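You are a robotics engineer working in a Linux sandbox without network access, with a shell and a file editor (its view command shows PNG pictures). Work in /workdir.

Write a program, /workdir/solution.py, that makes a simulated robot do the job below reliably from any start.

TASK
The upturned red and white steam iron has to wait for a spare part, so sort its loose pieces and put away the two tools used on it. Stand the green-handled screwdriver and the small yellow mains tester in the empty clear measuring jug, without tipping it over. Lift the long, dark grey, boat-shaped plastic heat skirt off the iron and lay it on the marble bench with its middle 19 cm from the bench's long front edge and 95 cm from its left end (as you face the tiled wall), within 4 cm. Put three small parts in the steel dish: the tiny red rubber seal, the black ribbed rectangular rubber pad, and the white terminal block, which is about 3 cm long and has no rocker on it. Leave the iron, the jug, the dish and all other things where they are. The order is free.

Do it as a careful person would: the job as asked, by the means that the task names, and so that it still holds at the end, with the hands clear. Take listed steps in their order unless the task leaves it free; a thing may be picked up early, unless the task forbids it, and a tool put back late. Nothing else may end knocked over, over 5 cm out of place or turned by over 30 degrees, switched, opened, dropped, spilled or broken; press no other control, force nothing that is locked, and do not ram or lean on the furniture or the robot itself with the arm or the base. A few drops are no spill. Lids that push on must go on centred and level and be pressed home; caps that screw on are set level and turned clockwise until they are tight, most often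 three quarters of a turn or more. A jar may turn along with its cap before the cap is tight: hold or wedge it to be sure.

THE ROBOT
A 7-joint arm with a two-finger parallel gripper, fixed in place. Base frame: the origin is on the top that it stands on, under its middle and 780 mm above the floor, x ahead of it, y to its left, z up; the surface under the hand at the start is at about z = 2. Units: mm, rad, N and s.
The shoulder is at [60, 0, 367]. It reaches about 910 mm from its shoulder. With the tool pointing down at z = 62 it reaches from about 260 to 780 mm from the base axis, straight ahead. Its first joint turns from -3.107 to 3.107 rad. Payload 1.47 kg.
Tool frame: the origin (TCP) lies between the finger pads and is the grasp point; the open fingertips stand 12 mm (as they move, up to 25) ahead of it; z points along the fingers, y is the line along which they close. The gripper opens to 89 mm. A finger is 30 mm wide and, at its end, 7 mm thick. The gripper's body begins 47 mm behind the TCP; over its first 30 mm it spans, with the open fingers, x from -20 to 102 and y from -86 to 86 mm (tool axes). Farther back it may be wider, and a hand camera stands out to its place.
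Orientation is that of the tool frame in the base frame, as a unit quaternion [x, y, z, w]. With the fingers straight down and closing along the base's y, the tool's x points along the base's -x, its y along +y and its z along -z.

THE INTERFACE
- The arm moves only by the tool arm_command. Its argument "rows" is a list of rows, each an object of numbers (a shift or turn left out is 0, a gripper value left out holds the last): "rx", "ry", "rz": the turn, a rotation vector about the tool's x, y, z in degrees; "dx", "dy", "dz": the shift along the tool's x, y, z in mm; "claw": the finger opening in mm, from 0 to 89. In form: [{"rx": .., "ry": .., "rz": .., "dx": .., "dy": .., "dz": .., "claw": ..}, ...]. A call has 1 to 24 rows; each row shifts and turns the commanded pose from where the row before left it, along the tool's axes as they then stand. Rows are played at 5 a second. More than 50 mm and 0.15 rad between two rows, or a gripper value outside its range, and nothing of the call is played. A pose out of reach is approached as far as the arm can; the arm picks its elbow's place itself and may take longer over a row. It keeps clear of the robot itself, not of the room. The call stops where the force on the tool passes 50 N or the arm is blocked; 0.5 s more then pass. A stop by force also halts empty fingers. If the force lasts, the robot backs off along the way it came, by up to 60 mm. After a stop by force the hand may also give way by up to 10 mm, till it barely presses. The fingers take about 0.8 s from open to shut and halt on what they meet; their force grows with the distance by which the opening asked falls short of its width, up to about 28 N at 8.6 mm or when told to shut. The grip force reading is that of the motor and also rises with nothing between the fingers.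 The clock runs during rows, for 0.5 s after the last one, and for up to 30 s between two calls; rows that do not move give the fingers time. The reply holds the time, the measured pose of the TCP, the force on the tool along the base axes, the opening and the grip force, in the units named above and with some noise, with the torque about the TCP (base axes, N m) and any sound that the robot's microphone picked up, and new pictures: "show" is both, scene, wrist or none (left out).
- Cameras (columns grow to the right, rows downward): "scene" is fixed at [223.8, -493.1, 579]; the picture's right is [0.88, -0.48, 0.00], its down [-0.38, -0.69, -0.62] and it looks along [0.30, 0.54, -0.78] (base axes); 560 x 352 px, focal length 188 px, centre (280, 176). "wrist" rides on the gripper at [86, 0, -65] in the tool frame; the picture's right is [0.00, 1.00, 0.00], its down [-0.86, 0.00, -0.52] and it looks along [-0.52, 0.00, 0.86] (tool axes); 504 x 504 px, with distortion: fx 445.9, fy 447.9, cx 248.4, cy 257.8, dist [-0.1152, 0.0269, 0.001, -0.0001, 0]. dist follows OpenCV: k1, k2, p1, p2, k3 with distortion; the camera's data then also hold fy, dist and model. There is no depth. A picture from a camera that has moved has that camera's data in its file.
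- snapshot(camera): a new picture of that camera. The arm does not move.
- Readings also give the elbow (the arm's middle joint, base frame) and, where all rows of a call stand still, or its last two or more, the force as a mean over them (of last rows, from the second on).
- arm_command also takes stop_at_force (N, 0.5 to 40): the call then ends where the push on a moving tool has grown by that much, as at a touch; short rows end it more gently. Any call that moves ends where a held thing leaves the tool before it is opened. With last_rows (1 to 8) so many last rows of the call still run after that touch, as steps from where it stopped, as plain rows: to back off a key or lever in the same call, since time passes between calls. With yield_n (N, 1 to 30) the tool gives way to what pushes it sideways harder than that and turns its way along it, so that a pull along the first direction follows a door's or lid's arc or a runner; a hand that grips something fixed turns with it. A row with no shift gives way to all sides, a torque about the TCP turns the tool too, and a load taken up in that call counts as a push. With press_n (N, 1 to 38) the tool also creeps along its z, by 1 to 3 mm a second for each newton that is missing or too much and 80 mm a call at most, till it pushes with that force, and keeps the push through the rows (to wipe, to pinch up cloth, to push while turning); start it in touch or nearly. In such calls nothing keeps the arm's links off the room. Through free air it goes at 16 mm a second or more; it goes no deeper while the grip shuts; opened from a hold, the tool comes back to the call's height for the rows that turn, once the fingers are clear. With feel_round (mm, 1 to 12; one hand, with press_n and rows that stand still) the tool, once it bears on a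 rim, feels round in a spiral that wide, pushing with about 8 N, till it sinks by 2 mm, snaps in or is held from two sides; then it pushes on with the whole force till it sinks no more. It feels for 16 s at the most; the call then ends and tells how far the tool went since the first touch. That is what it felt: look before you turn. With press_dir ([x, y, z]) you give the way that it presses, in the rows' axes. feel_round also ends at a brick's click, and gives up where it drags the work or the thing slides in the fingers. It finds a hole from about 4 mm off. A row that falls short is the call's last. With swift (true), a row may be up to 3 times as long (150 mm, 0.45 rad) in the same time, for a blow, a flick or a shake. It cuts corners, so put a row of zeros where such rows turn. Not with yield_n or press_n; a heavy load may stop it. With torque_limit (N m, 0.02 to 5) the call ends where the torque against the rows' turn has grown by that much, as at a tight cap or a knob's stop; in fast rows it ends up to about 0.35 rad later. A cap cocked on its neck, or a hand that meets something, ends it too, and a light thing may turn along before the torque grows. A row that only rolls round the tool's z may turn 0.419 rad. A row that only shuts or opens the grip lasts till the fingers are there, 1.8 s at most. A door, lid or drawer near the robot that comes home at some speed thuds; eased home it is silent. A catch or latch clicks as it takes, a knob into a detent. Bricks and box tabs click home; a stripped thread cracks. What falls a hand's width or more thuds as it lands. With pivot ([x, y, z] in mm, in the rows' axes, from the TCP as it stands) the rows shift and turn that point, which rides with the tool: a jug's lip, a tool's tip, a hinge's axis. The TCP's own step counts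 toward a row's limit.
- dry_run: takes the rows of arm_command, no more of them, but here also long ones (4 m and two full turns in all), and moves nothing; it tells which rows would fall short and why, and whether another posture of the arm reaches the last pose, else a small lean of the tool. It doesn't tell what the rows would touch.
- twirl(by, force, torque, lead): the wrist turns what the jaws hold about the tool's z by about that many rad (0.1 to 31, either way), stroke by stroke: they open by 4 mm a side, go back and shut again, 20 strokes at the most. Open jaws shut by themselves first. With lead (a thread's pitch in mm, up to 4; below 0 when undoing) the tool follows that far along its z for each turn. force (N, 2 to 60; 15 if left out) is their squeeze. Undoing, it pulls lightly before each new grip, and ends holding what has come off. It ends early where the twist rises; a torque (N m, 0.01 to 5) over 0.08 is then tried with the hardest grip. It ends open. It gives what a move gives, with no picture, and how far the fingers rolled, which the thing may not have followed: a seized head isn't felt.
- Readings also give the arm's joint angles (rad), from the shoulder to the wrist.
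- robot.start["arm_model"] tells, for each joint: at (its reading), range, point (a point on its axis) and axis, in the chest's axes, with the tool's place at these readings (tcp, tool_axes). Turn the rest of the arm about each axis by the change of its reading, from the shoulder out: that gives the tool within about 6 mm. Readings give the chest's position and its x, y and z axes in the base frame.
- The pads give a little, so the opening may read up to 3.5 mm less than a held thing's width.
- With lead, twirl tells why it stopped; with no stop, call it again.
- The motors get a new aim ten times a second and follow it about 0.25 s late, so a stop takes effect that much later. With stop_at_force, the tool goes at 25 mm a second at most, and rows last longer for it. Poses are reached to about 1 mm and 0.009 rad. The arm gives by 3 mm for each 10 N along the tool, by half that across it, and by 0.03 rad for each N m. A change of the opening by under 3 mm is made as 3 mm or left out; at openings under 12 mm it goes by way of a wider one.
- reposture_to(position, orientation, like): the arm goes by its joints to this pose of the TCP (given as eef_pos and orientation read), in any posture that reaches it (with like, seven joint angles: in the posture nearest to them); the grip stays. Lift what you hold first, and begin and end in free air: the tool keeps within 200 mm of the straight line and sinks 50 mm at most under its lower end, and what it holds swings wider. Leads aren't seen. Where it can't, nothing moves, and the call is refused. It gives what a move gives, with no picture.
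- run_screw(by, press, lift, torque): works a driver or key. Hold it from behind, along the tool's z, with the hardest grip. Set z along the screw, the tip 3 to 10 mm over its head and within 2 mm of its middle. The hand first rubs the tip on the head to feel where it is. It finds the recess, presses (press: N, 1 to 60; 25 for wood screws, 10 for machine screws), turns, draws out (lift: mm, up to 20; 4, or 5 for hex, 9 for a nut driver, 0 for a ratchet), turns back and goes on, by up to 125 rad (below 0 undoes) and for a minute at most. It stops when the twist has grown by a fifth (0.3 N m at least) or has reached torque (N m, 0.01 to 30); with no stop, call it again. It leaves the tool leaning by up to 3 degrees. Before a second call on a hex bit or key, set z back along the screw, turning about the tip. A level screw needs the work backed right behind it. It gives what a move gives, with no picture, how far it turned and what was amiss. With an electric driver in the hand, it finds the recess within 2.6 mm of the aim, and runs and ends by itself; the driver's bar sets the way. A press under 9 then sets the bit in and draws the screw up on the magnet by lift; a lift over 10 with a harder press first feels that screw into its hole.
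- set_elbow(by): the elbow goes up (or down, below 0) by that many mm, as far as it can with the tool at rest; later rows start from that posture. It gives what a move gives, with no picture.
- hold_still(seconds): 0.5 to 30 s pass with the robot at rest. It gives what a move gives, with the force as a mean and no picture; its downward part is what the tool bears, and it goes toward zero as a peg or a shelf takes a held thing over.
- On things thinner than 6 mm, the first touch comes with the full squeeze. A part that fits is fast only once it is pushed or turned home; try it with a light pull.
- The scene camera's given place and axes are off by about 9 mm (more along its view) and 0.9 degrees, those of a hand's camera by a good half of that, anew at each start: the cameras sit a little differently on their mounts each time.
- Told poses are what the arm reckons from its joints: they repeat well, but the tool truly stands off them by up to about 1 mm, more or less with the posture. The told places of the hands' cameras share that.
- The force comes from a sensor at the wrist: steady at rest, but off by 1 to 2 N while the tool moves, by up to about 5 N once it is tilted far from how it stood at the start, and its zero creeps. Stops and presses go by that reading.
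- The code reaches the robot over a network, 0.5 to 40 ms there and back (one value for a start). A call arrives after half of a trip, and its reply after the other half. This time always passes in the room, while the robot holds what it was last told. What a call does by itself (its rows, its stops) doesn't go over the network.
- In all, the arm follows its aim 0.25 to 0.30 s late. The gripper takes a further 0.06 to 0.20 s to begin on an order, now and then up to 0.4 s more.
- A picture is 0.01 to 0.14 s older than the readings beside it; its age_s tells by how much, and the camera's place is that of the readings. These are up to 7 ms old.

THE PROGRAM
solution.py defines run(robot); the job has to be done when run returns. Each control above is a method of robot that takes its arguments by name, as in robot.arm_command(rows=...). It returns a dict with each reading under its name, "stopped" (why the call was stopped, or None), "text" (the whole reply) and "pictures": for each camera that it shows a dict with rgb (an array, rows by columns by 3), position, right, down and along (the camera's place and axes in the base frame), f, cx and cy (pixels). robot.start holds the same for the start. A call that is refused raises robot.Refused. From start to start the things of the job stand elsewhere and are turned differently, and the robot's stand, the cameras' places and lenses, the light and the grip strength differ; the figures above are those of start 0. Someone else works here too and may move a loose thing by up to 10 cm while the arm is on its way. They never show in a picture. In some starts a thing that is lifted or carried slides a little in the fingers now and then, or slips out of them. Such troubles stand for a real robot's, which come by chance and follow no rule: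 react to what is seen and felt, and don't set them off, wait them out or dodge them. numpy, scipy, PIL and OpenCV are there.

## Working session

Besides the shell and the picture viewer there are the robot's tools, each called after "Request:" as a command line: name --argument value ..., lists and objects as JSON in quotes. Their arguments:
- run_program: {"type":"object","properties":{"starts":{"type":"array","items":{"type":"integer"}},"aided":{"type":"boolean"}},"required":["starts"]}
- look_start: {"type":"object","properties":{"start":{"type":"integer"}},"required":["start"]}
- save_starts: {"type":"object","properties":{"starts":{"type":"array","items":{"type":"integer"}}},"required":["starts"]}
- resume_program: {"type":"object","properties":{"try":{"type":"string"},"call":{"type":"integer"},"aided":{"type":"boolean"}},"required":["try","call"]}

Start 0 reads:
t: 0.0
eef_pos: [390.6, -27.7, 367.7]
orientation: [0.0, 1.0, 0.0, -0.001]
force: [0.0, 0.0, 0.0]
moment: [0.0, 0.0, 0.0]
grip_width: 88.8
grip_force: 0.1
joint angles: [1.122, -0.902, -0.866, 2.339, -0.642, 1.506, -2.599]
elbow: [6.1, -205.9, 575.0]
chest position: [0.0, -0.1, 366.9]
chest axes: [[1.0, 0.0, 0.0], [0.0, 1.0, 0.0], [0.0, 0.0, 1.0]]
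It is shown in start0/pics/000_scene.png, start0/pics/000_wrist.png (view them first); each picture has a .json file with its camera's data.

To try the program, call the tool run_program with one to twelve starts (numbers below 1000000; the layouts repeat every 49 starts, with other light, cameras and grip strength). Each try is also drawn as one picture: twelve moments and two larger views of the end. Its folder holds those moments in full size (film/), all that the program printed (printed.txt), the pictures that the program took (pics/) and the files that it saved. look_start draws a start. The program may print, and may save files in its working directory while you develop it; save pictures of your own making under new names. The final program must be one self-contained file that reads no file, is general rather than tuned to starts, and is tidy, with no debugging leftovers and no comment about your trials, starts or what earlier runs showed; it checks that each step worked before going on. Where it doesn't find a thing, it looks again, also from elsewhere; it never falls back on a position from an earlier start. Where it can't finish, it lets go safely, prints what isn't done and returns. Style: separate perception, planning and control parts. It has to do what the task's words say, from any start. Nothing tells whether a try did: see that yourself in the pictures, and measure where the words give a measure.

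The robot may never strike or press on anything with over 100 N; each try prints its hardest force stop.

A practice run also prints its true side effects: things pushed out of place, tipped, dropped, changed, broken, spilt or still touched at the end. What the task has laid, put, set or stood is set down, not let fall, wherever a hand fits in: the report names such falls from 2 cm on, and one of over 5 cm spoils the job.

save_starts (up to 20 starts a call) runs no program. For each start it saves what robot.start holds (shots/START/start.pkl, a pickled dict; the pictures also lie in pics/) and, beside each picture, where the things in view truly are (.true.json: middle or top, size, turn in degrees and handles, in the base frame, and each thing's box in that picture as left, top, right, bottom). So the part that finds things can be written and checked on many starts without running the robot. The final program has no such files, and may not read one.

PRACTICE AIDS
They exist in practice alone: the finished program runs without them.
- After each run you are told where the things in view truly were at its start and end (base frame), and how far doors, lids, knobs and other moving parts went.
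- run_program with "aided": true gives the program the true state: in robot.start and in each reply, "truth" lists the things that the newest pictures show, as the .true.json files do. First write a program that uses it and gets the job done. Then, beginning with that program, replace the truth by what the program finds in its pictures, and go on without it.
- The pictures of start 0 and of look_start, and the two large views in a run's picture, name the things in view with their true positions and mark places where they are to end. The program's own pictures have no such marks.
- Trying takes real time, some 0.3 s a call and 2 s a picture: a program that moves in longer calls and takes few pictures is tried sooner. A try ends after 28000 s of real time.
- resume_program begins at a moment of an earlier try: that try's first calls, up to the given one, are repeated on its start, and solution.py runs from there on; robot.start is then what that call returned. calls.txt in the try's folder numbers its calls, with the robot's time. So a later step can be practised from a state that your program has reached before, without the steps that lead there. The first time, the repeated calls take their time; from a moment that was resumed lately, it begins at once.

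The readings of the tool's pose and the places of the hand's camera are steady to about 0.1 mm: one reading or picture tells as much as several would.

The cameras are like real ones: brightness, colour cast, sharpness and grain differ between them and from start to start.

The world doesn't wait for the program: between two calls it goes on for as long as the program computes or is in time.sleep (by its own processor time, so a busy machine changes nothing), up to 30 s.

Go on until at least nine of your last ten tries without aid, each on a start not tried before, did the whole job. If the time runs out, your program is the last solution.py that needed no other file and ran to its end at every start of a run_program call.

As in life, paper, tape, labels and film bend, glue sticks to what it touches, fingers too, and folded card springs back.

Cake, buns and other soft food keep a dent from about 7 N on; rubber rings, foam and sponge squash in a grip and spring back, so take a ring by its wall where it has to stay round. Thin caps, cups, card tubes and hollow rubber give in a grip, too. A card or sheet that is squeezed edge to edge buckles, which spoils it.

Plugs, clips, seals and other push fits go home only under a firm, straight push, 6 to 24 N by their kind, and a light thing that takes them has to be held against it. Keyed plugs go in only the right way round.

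```bash
cd /workdir; ls -laR . | head -50; cat start0/pics/*.json; nproc; free -g; python3 -c "import cv2, scipy, numpy, PIL; print(cv2.__version__, scipy.__version__, numpy.__version__, PIL.__version__)"; pip list 2>/dev/null
```

```text
.:
total 16
drwxr-xr-x  4 agent agent 4096 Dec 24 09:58 .
drwxr-xr-x 22 root  root  4096 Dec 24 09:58 ..
drwxr-xr-x  2 agent agent 4096 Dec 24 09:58 pics
drwxr-xr-x  3 agent agent 4096 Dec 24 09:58 start0

./pics:
total 8
drwxr-xr-x 2 agent agent 4096 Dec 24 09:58 .
drwxr-xr-x 4 agent agent 4096 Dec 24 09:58 ..

./start0:
total 12
drwxr-xr-x 3 agent agent 4096 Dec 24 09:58 .
drwxr-xr-x 4 agent agent 4096 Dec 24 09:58 ..
drwxr-xr-x 2 agent agent 4096 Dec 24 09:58 pics

./start0/pics:
total 648
drwxr-xr-x 2 agent agent   4096 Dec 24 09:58 .
drwxr-xr-x 3 agent agent   4096 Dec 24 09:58 ..
-rw-r--r-- 1 agent agent    196 Jan  1  1970 000_scene.json
-rw-r--r-- 1 agent agent 306005 Jan  1  1970 000_scene.png
-rw-r--r-- 1 agent agent    266 Jan  1  1970 000_wrist.json
-rw-r--r-- 1 agent agent 335931 Jan  1  1970 000_wrist.png
{"position": [223.8, -493.1, 579.0], "right": [0.8766, -0.4812, 0.0], "down": [-0.3775, -0.6877, -0.6202], "along": [0.2984, 0.5436, -0.7845], "f": 188.2, "cx": 280.0, "cy": 176.0, "age_s": 0.029}{"position": [305.6, -28.7, 432.0], "right": [-0.0001, 1.0, 0.0001], "down": [0.8566, -0.0, 0.516], "along": [0.516, 0.0001, -0.8566], "f": 445.9, "cx": 248.4, "cy": 257.8, "fy": 447.9, "dist": [-0.1152, 0.0269, 0.001, -0.0001, 0], "model": "radial", "age_s": 0.019}2
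               total        used        free      shared  buff/cache   available
Mem:               3           0           3           0           0           3
Swap:              0           0           0
4.12.0 1.16.1 2.3.5 12.3.0
```

View /workdir/start0/pics/000_scene.png

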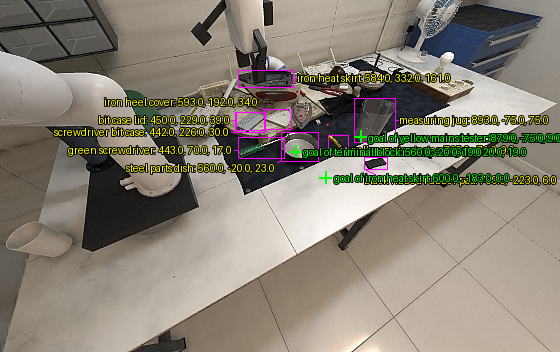

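View /workdir/start0/pics/000_wrist.png

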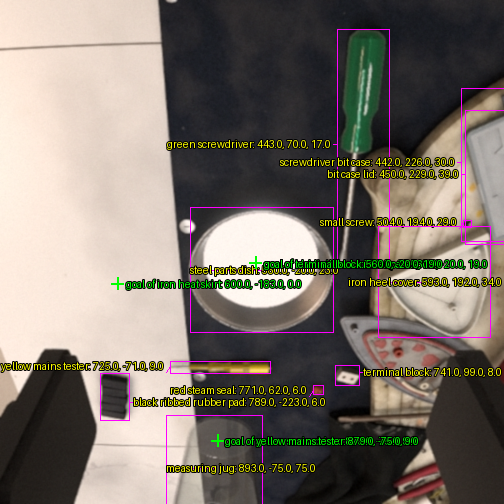

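Request:
save_starts --starts '[0,1,2,3,4,5,6,7,8,9,10,11,12,13,14,15,16,17,18,19]'

```text
shots/0: start.pkl, pics/000_scene.true.json, pics/000_wrist.true.json
shots/1: start.pkl, pics/000_scene.true.json, pics/000_wrist.true.json
shots/2: start.pkl, pics/000_scene.true.json, pics/000_wrist.true.json
shots/3: start.pkl, pics/000_scene.true.json, pics/000_wrist.true.json
shots/4: start.pkl, pics/000_scene.true.json, pics/000_wrist.true.json
shots/5: start.pkl, pics/000_scene.true.json, pics/000_wrist.true.json
shots/6: start.pkl, pics/000_scene.true.json, pics/000_wrist.true.json
shots/7: start.pkl, pics/000_scene.true.json, pics/000_wrist.true.json
shots/8: start.pkl, pics/000_scene.true.json, pics/000_wrist.true.json
shots/9: start.pkl, pics/000_scene.true.json, pics/000_wrist.true.json
shots/10: start.pkl, pics/000_scene.true.json, pics/000_wrist.true.json
shots/11: start.pkl, pics/000_scene.true.json, pics/000_wrist.true.json
shots/12: start.pkl, pics/000_scene.true.json, pics/000_wrist.true.json
shots/13: start.pkl, pics/000_scene.true.json, pics/000_wrist.true.json
shots/14: start.pkl, pics/000_scene.true.json, pics/000_wrist.true.json
shots/15: start.pkl, pics/000_scene.true.json, pics/000_wrist.true.json
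shots/16: start.pkl, pics/000_scene.true.json, pics/000_wrist.true.json
shots/17: start.pkl, pics/000_scene.true.json, pics/000_wrist.true.json
shots/18: start.pkl, pics/000_scene.true.json, pics/000_wrist.true.json
shots/19: start.pkl, pics/000_scene.true.json, pics/000_wrist.true.json
```

Request:
look_start --start 1

```text
t: 0.0
eef_pos: [414.4, 206.1, 368.9]
orientation: [-0.001, 1.0, 0.0, 0.0]
force: [0.0, 0.0, 0.0]
moment: [0.0, 0.0, 0.0]
grip_width: 88.8
grip_force: 0.1
joint angles: [0.946, -0.243, -0.38, 2.155, -0.096, 1.213, -2.534]
elbow: [61.9, -30.1, 663.2]
chest position: [0.1, 0.0, 367.1]
chest axes: [[1.0, 0.0004, 0.0], [-0.0004, 1.0, 0.0], [0.0, 0.0, 1.0]]
pictures: runs/002_start1/pics/000_scene.png, runs/002_start1/pics/000_wrist.png
```

```bash
cd /workdir; ls shots/0 shots/0/pics; cat shots/0/pics/000_scene.true.json; echo; cat shots/0/pics/000_wrist.true.json; python3 -c "
import pickle
d=pickle.load(open('shots/0/start.pkl','rb'))
for k,v in d.items():
    if k=='pictures':
        for c,p in v.items(): print(c,{a:(b if a!='rgb' else b.shape) for a,b in p.items()})
    else: print(k,v)
"
```

```text
shots/0:
pics
start.pkl

shots/0/pics:
000_scene.json
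000_scene.png
000_scene.true.json
000_wrist.json
000_wrist.png
000_wrist.true.json
{"time_s": 0.0, "things": [{"name": "green screwdriver", "centre": [443.0, 70.0, 17.0], "size": [29.0, 29.0, 231.0], "yaw": 90.0, "tilt": 90, "foot_top_z": [2.0, 31.0], "box": [238, 137, 284, 158]}, {"name": "measuring jug", "centre": [893.0, -75.0, 75.0], "size": [173.0, 120.0, 145.0], "yaw": 0.0, "tilt": 0, "foot_top_z": [2.0, 147.0], "handles": [[974.0, -75.0, 82.0]], "box": [354, 98, 395, 142]}, {"name": "yellow mains tester", "centre": [725.0, -71.0, 9.0], "size": [13.0, 13.0, 132.0], "yaw": 0.0, "tilt": 90, "foot_top_z": [2.0, 15.0], "box": [328, 135, 348, 154]}, {"name": "iron heat skirt", "centre": [584.0, 332.0, 161.0], "size": [254.0, 128.0, 26.0], "yaw": 147.0, "tilt": 0, "foot_top_z": [148.0, 174.0], "box": [238, 70, 293, 87]}, {"name": "bench front strip", "top": [700.0, -243.0, 0.0], "size": [1200.0, 250.0], "yaw": 0.0}, {"name": "red steam seal", "centre": [771.0, 62.0, 6.0], "size": [14.0, 14.0, 7.0], "yaw": 160.0, "tilt": 0, "foot_top_z": [2.0, 9.0]}, {"name": "steel parts dish", "centre": [560.0, -20.0, 23.0], "size": [150.0, 146.0, 42.0], "yaw": 0.0, "tilt": 0, "foot_top_z": [2.0, 44.0], "box": [281, 132, 318, 161]}, {"name": "black ribbed rubber pad", "centre": [789.0, -223.0, 6.0], "size": [80.0, 36.0, 12.0], "yaw": -11.0, "tilt": 0, "foot_top_z": [0.0, 12.0], "box": [364, 157, 387, 169]}, {"name": "terminal block", "centre": [741.0, 99.0, 8.0], "size": [26.0, 17.0, 11.0], "yaw": 70.0, "tilt": 0, "foot_top_z": [2.0, 13.0]}, {"name": "small screw", "centre": [504.0, 194.0, 29.0], "size": [7.0, 7.0, 8.0], "yaw": -150.0, "tilt": 72, "foot_top_z": [24.0, 33.0]}, {"name": "bit case lid", "centre": [450.0, 229.0, 39.0], "handles": [[468.0, 193.0, 39.0]], "moves": "turns", "axis":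 [-0.89, -0.46, 0.0], "pivot": [432.0, 265.0, 38.0], "now": -0.0, "shut_open": [0.0, 165.0], "box": [236, 112, 265, 130]}, {"name": "screwdriver bit case", "centre": [442.0, 226.0, 30.0], "size": [146.0, 76.0, 8.0], "yaw": 27.0, "tilt": 0, "foot_top_z": [26.0, 34.0], "box": [235, 112, 265, 132]}, {"name": "iron heel cover", "centre": [593.0, 192.0, 34.0], "size": [15.0, 120.0, 126.0], "yaw": -22.0, "tilt": 90, "foot_top_z": [26.0, 41.0], "box": [264, 109, 291, 129]}]}
{"time_s": 0.0, "things": [{"name": "green screwdriver", "centre": [443.0, 70.0, 17.0], "size": [29.0, 29.0, 231.0], "yaw": 90.0, "tilt": 90, "foot_top_z": [2.0, 31.0], "box": [337, 29, 389, 262]}, {"name": "measuring jug", "centre": [893.0, -75.0, 75.0], "size": [173.0, 120.0, 145.0], "yaw": 0.0, "tilt": 0, "foot_top_z": [2.0, 147.0], "handles": [[974.0, -75.0, 82.0]], "box": [166, 415, 262, 527]}, {"name": "yellow mains tester", "centre": [725.0, -71.0, 9.0], "size": [13.0, 13.0, 132.0], "yaw": 0.0, "tilt": 90, "foot_top_z": [2.0, 15.0], "box": [170, 361, 270, 373]}, {"name": "iron heat skirt", "centre": [584.0, 332.0, 161.0], "size": [254.0, 128.0, 26.0], "yaw": 147.0, "tilt": 0, "foot_top_z": [148.0, 174.0]}, {"name": "bench front strip", "top": [700.0, -243.0, 0.0], "size": [1200.0, 250.0], "yaw": 0.0}, {"name": "red steam seal", "centre": [771.0, 62.0, 6.0], "size": [14.0, 14.0, 7.0], "yaw": 160.0, "tilt": 0, "foot_top_z": [2.0, 9.0], "box": [313, 385, 323, 394]}, {"name": "steel parts dish", "centre": [560.0, -20.0, 23.0], "size": [150.0, 146.0, 42.0], "yaw": 0.0, "tilt": 0, "foot_top_z": [2.0, 44.0], "box": [190, 207, 333, 332]}, {"name": "black ribbed rubber pad", "centre": [789.0, -223.0, 6.0], "size": [80.0, 36.0, 12.0], "yaw": -11.0, "tilt": 0, "foot_top_z": [0.0, 12.0], "box": [100, 373, 129, 420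]}, {"name": "terminal block", "centre": [741.0, 99.0, 8.0], "size": [26.0, 17.0, 11.0], "yaw": 70.0, "tilt": 0, "foot_top_z": [2.0, 13.0], "box": [335, 365, 359, 385]}, {"name": "small screw", "centre": [504.0, 194.0, 29.0], "size": [7.0, 7.0, 8.0], "yaw": -150.0, "tilt": 72, "foot_top_z": [24.0, 33.0], "box": [463, 220, 471, 227]}, {"name": "bit case lid", "centre": [450.0, 229.0, 39.0], "handles": [[468.0, 193.0, 39.0]], "moves": "turns", "axis": [-0.89, -0.46, 0.0], "pivot": [432.0, 265.0, 38.0], "now": -0.0, "shut_open": [0.0, 165.0], "box": [465, 110, 516, 244]}, {"name": "screwdriver bit case", "centre": [442.0, 226.0, 30.0], "size": [146.0, 76.0, 8.0], "yaw": 27.0, "tilt": 0, "foot_top_z": [26.0, 34.0], "box": [461, 88, 516, 241]}, {"name": "iron heel cover", "centre": [593.0, 192.0, 34.0], "size": [15.0, 120.0, 126.0], "yaw": -22.0, "tilt": 90, "foot_top_z": [26.0, 41.0], "box": [378, 226, 490, 337]}]}stopped None
text t: 0.0
eef_pos: [390.6, -27.7, 367.7]
orientation: [0.0, 1.0, 0.0, -0.001]
force: [0.0, 0.0, 0.0]
moment: [0.0, 0.0, 0.0]
grip_width: 88.8
grip_force: 0.1
joint angles: [1.122, -0.902, -0.866, 2.339, -0.642, 1.506, -2.599]
elbow: [6.1, -205.9, 575.0]
chest position: [0.0, -0.1, 366.9]
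chest axes: [[1.0, 0.0, 0.0], [0.0, 1.0, 0.0], [0.0, 0.0, 1.0]]
t 0.0
eef_pos [390.6, -27.7, 367.7]
orientation [0.0, 1.0, 0.0, -0.001]
force [0.0, 0.0, 0.0]
moment [0.0, 0.0, 0.0]
grip_width 88.8
grip_force 0.1
joint angles [1.122, -0.902, -0.866, 2.339, -0.642, 1.506, -2.599]
elbow [6.1, -205.9, 575.0]
chest position [0.0, -0.1, 366.9]
chest axes [[1.0, 0.0, 0.0], [0.0, 1.0, 0.0], [0.0, 0.0, 1.0]]
scene {'position': array([ 223.8, -493.1,  579. ]), 'right': array([ 0.8766, -0.4812,  0.    ]), 'down': array([-0.3775, -0.6877, -0.6202]), 'along': array([ 0.2984,  0.5436, -0.7845]), 'f': 188.2, 'cx': 280.0, 'cy': 176.0, 'age_s': 0.029, 'rgb': (352, 560, 3)}
wrist {'position': array([305.6, -28.7, 432. ]), 'right': array([-1.e-04,  1.e+00,  1.e-04]), 'down': array([ 0.8566, -0.    ,  0.516 ]), 'along': array([ 5.160e-01,  1.000e-04, -8.566e-01]), 'f': 445.9, 'cx': 248.4, 'cy': 257.8, 'fy': 447.9, 'dist': array([-1.152e-01,  2.690e-02,  1.000e-03, -1.000e-04,  0.000e+00]), 'model': 'radial', 'age_s': 0.019, 'rgb': (504, 504, 3)}
arm_model {'at': [1.12294, -0.90181, -0.86638, 2.33909, -0.64176, 1.50604, -2.59932], 'range': [[-3.05433, 3.05433], [-2.02458, 2.05949], [-3.05433, 3.05433], [-0.05236, 3.15905], [-3.05433, 3.05433], [-1.65806, 3.10669], [-3.05433, 3.05433]], 'point': [[60.0, 0.0, 0.0], [60.0, 0.0, 0.0], [-39.5, -207.2, 181.7], [5.6, -205.5, 208.4], [325.9, -67.0, 247.8], [325.9, -67.0, 247.8], [390.9, -27.8, 150.8]], 'axis': [[0.0, 0.0, 1.0], [-0.9014, 0.4331, 0.0], [-0.3398, -0.7071, 0.6201], [-0.379, 0.7064, 0.5978], [0.855, 0.5144, -0.0657], [-0.5155, 0.8569, 0.0006], [-0.0011, 0.0, -1.0]], 'slides': [False, False, False, False, False, False, False], 'tcp': [390.8, -27.8, 1.0], 'tool_axes': [[-1.0, 0.0008, 0.0011], [0.0008, 1.0, 0.0], [-0.0011, 0.0, -1.0]]}
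```

View /workdir/runs/002_start1/pics/000_scene.png

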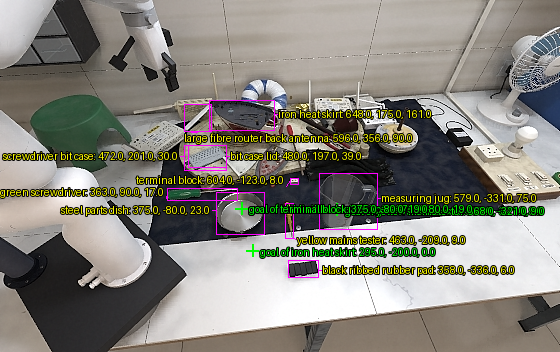

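Request:
save_starts --starts '[20,21,22,23,24,25,26,27,28,29,30,31,32,33,34,35,36,37,38,39]'

```text
shots/20: start.pkl, pics/000_scene.true.json, pics/000_wrist.true.json
shots/21: start.pkl, pics/000_scene.true.json, pics/000_wrist.true.json
shots/22: start.pkl, pics/000_scene.true.json, pics/000_wrist.true.json
shots/23: start.pkl, pics/000_scene.true.json, pics/000_wrist.true.json
shots/24: start.pkl, pics/000_scene.true.json, pics/000_wrist.true.json
shots/25: start.pkl, pics/000_scene.true.json, pics/000_wrist.true.json
shots/26: start.pkl, pics/000_scene.true.json, pics/000_wrist.true.json
shots/27: start.pkl, pics/000_scene.true.json, pics/000_wrist.true.json
shots/28: start.pkl, pics/000_scene.true.json, pics/000_wrist.true.json
shots/29: start.pkl, pics/000_scene.true.json, pics/000_wrist.true.json
shots/30: start.pkl, pics/000_scene.true.json, pics/000_wrist.true.json
shots/31: start.pkl, pics/000_scene.true.json, pics/000_wrist.true.json
shots/32: start.pkl, pics/000_scene.true.json, pics/000_wrist.true.json
shots/33: start.pkl, pics/000_scene.true.json, pics/000_wrist.true.json
shots/34: start.pkl, pics/000_scene.true.json, pics/000_wrist.true.json
shots/35: start.pkl, pics/000_scene.true.json, pics/000_wrist.true.json
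shots/36: start.pkl, pics/000_scene.true.json, pics/000_wrist.true.json
shots/37: start.pkl, pics/000_scene.true.json, pics/000_wrist.true.json
shots/38: start.pkl, pics/000_scene.true.json, pics/000_wrist.true.json
shots/39: start.pkl, pics/000_scene.true.json, pics/000_wrist.true.json
```

```bash
cd /workdir; mkdir -p dev view; cat > dev/util.py <<'E'
import pickle, json, numpy as np, cv2
def load(s):
    return pickle.load(open(f'/workdir/shots/{s}/start.pkl','rb'))
def truth(s):
    T={}
    for c in ('scene','wrist'):
        for t in json.load(open(f'/workdir/shots/{s}/pics/000_{c}.true.json'))['things']:
            T.setdefault(t['name'],dict(t))
            if 'box' in t: T[t['name']]['box_'+c]=t['box']
    return T
def save(name,rgb):
    cv2.imwrite('/workdir/view/'+name,np.ascontiguousarray(rgb[:,:,::-1]))
def grid(ims,n):
    ims=list(ims)
    while len(ims)%n: ims.append(np.zeros_like(ims[0]))
    return np.vstack([np.hstack(ims[i:i+n]) for i in range(0,len(ims),n)])
def label(im,t):
    im=np.ascontiguousarray(im).copy(); cv2.putText(im,str(t),(5,20),0,0.7,(255,255,0),2); return im
E
cd dev; python3 -c "
from util import *
for k in range(0,40,12):
    save(f'scenes{k}.png',grid([label(load(s)['pictures']['scene']['rgb'],s) for s in range(k,min(k+12,40))],3))
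    save(f'wrists{k}.png',grid([label(load(s)['pictures']['wrist']['rgb'],s) for s in range(k,min(k+12,40))],4))
for s in range(40):
    d=load(s);T=truth(s);p=d['pictures']['scene']
    print(s,d['eef_pos'],d['orientation'],p['position'],p['along'],p['f'],p['rgb'].shape,T.get('bench front strip'))
"
```

```text
0 [390.6, -27.7, 367.7] [0.0, 1.0, 0.0, -0.001] [ 223.8 -493.1  579. ] [ 0.2984  0.5436 -0.7845] 188.2 (352, 560, 3) {'name': 'bench front strip', 'top': [700.0, -243.0, 0.0], 'size': [1200.0, 250.0], 'yaw': 0.0}
1 [414.4, 206.1, 368.9] [-0.001, 1.0, 0.0, 0.0] [  56.6 -494.7  739.5] [ 0.5205  0.417  -0.7451] 272.0 (352, 560, 3) {'name': 'bench front strip', 'top': [323.0, -313.0, 0.0], 'size': [1200.0, 250.0], 'yaw': -45.0}
2 [438.3, 45.3, 449.5] [-0.001, 1.0, -0.001, 0.002] [ 400.1 -639.4  570.1] [ 0.0094  0.8302 -0.5574] 244.5 (352, 560, 3) {'name': 'bench front strip', 'top': [650.0, -243.0, 0.0], 'size': [1200.0, 250.0], 'yaw': 0.0}
3 [328.1, 326.9, 440.1] [0.001, 1.0, 0.0, 0.0] [  56.5 -492.9  580.6] [ 0.5057  0.5546 -0.6608] 196.6 (352, 560, 3) {'name': 'bench front strip', 'top': [700.0, -243.0, 0.0], 'size': [1200.0, 250.0], 'yaw': 0.0}
4 [365.7, 8.1, 407.2] [0.001, 1.0, -0.001, -0.001] [ 403.3 -494.5  738. ] [ 0.2603  0.4317 -0.8636] 234.8 (352, 560, 3) {'name': 'bench front strip', 'top': [700.0, -243.0, 0.0], 'size': [1200.0, 250.0], 'yaw': 0.0}
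5 [457.3, 96.3, 418.5] [0.0, 1.0, 0.0, 0.0] [ 225.8 -495.2  710.7] [ 0.4548  0.3761 -0.8073] 218.4 (352, 560, 3) {'name': 'bench front strip', 'top': [700.0, -243.0, 0.0], 'size': [1200.0, 250.0], 'yaw': 0.0}
6 [414.0, -206.3, 368.6] [0.0, 1.0, 0.0, 0.0] [  51.5 -639.5  570.1] [ 0.1176  0.8173 -0.564 ] 273.5 (352, 560, 3) {'name': 'bench front strip', 'top': [700.0, -243.0, 0.0], 'size': [1200.0, 250.0], 'yaw': 0.0}
7 [369.4, -202.3, 431.1] [0.001, 1.0, -0.001, 0.001] [ 225.9 -642.3  569. ] [ 0.4651  0.6069 -0.6445] 211.0 (352, 560, 3) {'name': 'bench front strip', 'top': [700.0, -243.0, 0.0], 'size': [1200.0, 250.0], 'yaw': 0.0}
8 [476.8, -146.7, 357.9] [0.0, 1.0, 0.0, -0.001] [  53.5 -642.3  739.4] [ 0.2693  0.5992 -0.754 ] 284.7 (352, 560, 3) {'name': 'bench front strip', 'top': [323.0, -313.0, 0.0], 'size': [1200.0, 250.0], 'yaw': -45.0}
9 [383.4, -79.4, 435.1] [-0.001, 1.0, 0.0, 0.0] [  57.6 -492.5  570.2] [ 0.5918  0.5894 -0.5498] 213.7 (352, 560, 3) {'name': 'bench front strip', 'top': [323.0, -313.0, 0.0], 'size': [1200.0, 250.0], 'yaw': -45.0}
10 [368.8, 43.1, 382.5] [0.001, 1.0, 0.0, 0.0] [ 224.7 -641.8  568.6] [ 0.3636  0.6417 -0.6753] 219.0 (352, 560, 3) {'name': 'bench front strip', 'top': [650.0, -243.0, 0.0], 'size': [1200.0, 250.0], 'yaw': 0.0}
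11 [434.8, -158.1, 407.9] [0.0, 1.0, 0.0, 0.0] [ 222.9 -492.6  567.2] [ 0.2217  0.5806 -0.7834] 187.7 (352, 560, 3) {'name': 'bench front strip', 'top': [650.0, -243.0, 0.0], 'size': [1200.0, 250.0], 'yaw': 0.0}
12 [456.1, -36.6, 428.0] [0.0, 1.0, 0.0, 0.001] [ 226.2 -645.3  738.9] [ 0.4844  0.3663 -0.7945] 210.6 (352, 560, 3) {'name': 'bench front strip', 'top': [700.0, -243.0, 0.0], 'size': [1200.0, 250.0], 'yaw': 0.0}
13 [343.6, -166.6, 456.3] [-0.001, 1.0, 0.001, 0.0] [  57.3 -642.5  570. ] [ 0.5733  0.5885 -0.5701] 229.6 (352, 560, 3) {'name': 'bench front strip', 'top': [700.0, -243.0, 0.0], 'size': [1200.0, 250.0], 'yaw': 0.0}
14 [346.4, -94.6, 463.2] [-0.001, 1.0, 0.0, 0.0] [ 404.6 -641.4  568.9] [ 0.3562  0.6763 -0.6447] 187.7 (352, 560, 3) {'name': 'bench front strip', 'top': [700.0, -243.0, 0.0], 'size': [1200.0, 250.0], 'yaw': 0.0}
15 [425.1, 282.4, 443.6] [-0.001, 1.0, -0.002, 0.0] [ 395.7 -639.8  582.6] [-0.3376  0.7928 -0.5074] 189.5 (352, 560, 3) {'name': 'bench front strip', 'top': [700.0, -243.0, 0.0], 'size': [1200.0, 250.0], 'yaw': 0.0}
16 [362.4, 147.3, 434.3] [0.0, 1.0, 0.0, 0.0] [ 217.  -489.2  714.8] [-0.2321  0.844  -0.4835] 236.1 (352, 560, 3) {'name': 'bench front strip', 'top': [450.0, 7.0, 0.0], 'size': [1200.0, 250.0], 'yaw': 0.0}
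17 [477.2, 240.2, 440.3] [0.0, 1.0, 0.0, 0.001] [ 221.1 -491.8  739.2] [ 0.0851  0.6421 -0.7619] 213.1 (352, 560, 3) {'name': 'bench front strip', 'top': [323.0, -313.0, 0.0], 'size': [1200.0, 250.0], 'yaw': -45.0}
18 [301.7, 107.7, 461.6] [0.0, 1.0, 0.0, 0.0] [ 401.5 -639.9  553.3] [ 0.121   0.7918 -0.5986] 202.5 (352, 560, 3) {'name': 'bench front strip', 'top': [700.0, -243.0, 0.0], 'size': [1200.0, 250.0], 'yaw': 0.0}
19 [385.4, 69.2, 417.4] [-0.001, 1.0, 0.0, 0.0] [  51.7 -640.3  729.2] [ 0.1263  0.7652 -0.6312] 216.9 (352, 560, 3) {'name': 'bench front strip', 'top': [323.0, -313.0, 0.0], 'size': [1200.0, 250.0], 'yaw': -45.0}
20 [380.8, 92.6, 403.6] [0.001, 1.0, 0.0, 0.001] [  54.5 -492.6  727.9] [ 0.3492  0.583  -0.7336] 262.8 (352, 560, 3) {'name': 'bench front strip', 'top': [700.0, -243.0, 0.0], 'size': [1200.0, 250.0], 'yaw': 0.0}
21 [332.7, 334.1, 361.3] [0.0, 1.0, -0.001, 0.001] [ 402.6 -493.5  726.5] [ 0.2019  0.5107 -0.8357] 206.7 (352, 560, 3) {'name': 'bench front strip', 'top': [700.0, -243.0, 0.0], 'size': [1200.0, 250.0], 'yaw': 0.0}
22 [438.8, -216.7, 435.4] [-0.001, 1.0, 0.001, 0.0] [  56.6 -641.7  570.1] [ 0.5136  0.6512 -0.5588] 214.1 (352, 560, 3) {'name': 'bench front strip', 'top': [323.0, -313.0, 0.0], 'size': [1200.0, 250.0], 'yaw': -45.0}
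23 [440.1, -142.8, 363.0] [0.0, 1.0, 0.0, 0.0] [ 225.1 -495.   578.4] [ 0.3994  0.3915 -0.829 ] 187.7 (352, 560, 3) {'name': 'bench front strip', 'top': [650.0, -243.0, 0.0], 'size': [1200.0, 250.0], 'yaw': 0.0}
24 [288.9, -300.7, 449.6] [-0.002, 1.0, 0.0, -0.001] [ 400.9 -490.7  552.3] [ 0.0683  0.7278 -0.6824] 187.7 (352, 560, 3) {'name': 'bench front strip', 'top': [700.0, -243.0, 0.0], 'size': [1200.0, 250.0], 'yaw': 0.0}
25 [358.1, -201.2, 407.7] [0.001, 1.0, 0.001, 0.0] [ 400.8 -639.9  569.5] [ 0.0619  0.7895 -0.6106] 258.7 (352, 560, 3) {'name': 'bench front strip', 'top': [700.0, -243.0, 0.0], 'size': [1200.0, 250.0], 'yaw': 0.0}
26 [447.9, 207.4, 468.1] [0.0, 1.0, 0.0, 0.0] [ 224.2 -641.7  740.3] [ 0.3321  0.652  -0.6816] 245.3 (352, 560, 3) {'name': 'bench front strip', 'top': [650.0, -243.0, 0.0], 'size': [1200.0, 250.0], 'yaw': 0.0}
27 [428.0, 134.5, 359.0] [0.0, 1.0, 0.001, 0.0] [ 55.9 640.8 570.7] [ 0.4657 -0.7213 -0.5127] 255.9 (352, 560, 3) {'name': 'bench front strip', 'top': [323.0, -313.0, 0.0], 'size': [1200.0, 250.0], 'yaw': -45.0}
28 [384.8, -210.1, 371.4] [0.001, 1.0, 0.0, 0.001] [ 54.2 640.6 569.8] [ 0.3358 -0.7387 -0.5844] 225.4 (352, 560, 3) {'name': 'bench front strip', 'top': [323.0, -313.0, 0.0], 'size': [1200.0, 250.0], 'yaw': -45.0}
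29 [367.0, 137.3, 416.1] [0.001, 1.0, 0.0, 0.001] [ 399.5 -491.7  727.5] [-0.0325  0.6455 -0.763 ] 225.8 (352, 560, 3) {'name': 'bench front strip', 'top': [650.0, -243.0, 0.0], 'size': [1200.0, 250.0], 'yaw': 0.0}
30 [132.5, 388.8, 427.7] [0.0, 1.0, 0.0, 0.0] [ 53.4 643.4 710.5] [ 0.2651 -0.5157 -0.8147] 231.7 (352, 560, 3) {'name': 'bench front strip', 'top': [450.0, 7.0, 0.0], 'size': [1200.0, 250.0], 'yaw': 0.0}
31 [277.5, -439.9, 399.0] [-0.002, 1.0, -0.001, 0.001] [217.4 491.6 739.8] [-0.1967 -0.6624 -0.7229] 187.7 (352, 560, 3) {'name': 'bench front strip', 'top': [323.0, -313.0, 0.0], 'size': [1200.0, 250.0], 'yaw': -45.0}
32 [411.9, 210.9, 364.2] [-0.001, 1.0, 0.0, 0.0] [  53.8 -492.   728.1] [ 0.2998  0.6322 -0.7144] 281.6 (352, 560, 3) {'name': 'bench front strip', 'top': [323.0, -313.0, 0.0], 'size': [1200.0, 250.0], 'yaw': -45.0}
33 [357.9, 233.4, 391.5] [0.0, 1.0, 0.0, 0.0] [  53.6 -492.3  727.7] [ 0.283   0.6071 -0.7425] 216.7 (352, 560, 3) {'name': 'bench front strip', 'top': [650.0, -243.0, 0.0], 'size': [1200.0, 250.0], 'yaw': 0.0}
34 [456.6, 80.1, 444.3] [0.0, 1.0, 0.0, 0.0] [ 223.7 -641.5  728.4] [ 0.2922  0.6619 -0.6903] 246.3 (352, 560, 3) {'name': 'bench front strip', 'top': [700.0, -243.0, 0.0], 'size': [1200.0, 250.0], 'yaw': 0.0}
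35 [380.5, -326.9, 447.6] [0.0, 1.0, 0.001, 0.0] [  54.6 -643.   727.6] [ 0.3572  0.552  -0.7535] 240.9 (352, 560, 3) {'name': 'bench front strip', 'top': [700.0, -243.0, 0.0], 'size': [1200.0, 250.0], 'yaw': 0.0}
36 [411.3, 181.0, 415.1] [0.0, 1.0, -0.001, 0.0] [ 220.7 -639.8  741.3] [ 0.0562  0.798  -0.6   ] 257.3 (352, 560, 3) {'name': 'bench front strip', 'top': [450.0, 7.0, 0.0], 'size': [1200.0, 250.0], 'yaw': 0.0}
37 [426.1, -143.8, 364.9] [0.001, 1.0, 0.0, 0.0] [ 226.1 -643.8  727.9] [ 0.479   0.4862 -0.7308] 209.2 (352, 560, 3) {'name': 'bench front strip', 'top': [700.0, -243.0, 0.0], 'size': [1200.0, 250.0], 'yaw': 0.0}
38 [228.6, -304.4, 393.8] [0.0, 1.0, 0.0, 0.0] [ 52.3 491.2 728.3] [ 0.1768 -0.6903 -0.7016] 256.5 (352, 560, 3) {'name': 'bench front strip', 'top': [323.0, -313.0, 0.0], 'size': [1200.0, 250.0], 'yaw': -45.0}
39 [363.6, 91.7, 444.3] [-0.001, 1.0, 0.0, 0.001] [ 222.5 -492.1  551.2] [ 0.1937  0.6159 -0.7637] 187.7 (352, 560, 3) {'name': 'bench front strip', 'top': [650.0, -243.0, 0.0], 'size': [1200.0, 250.0], 'yaw': 0.0}
```

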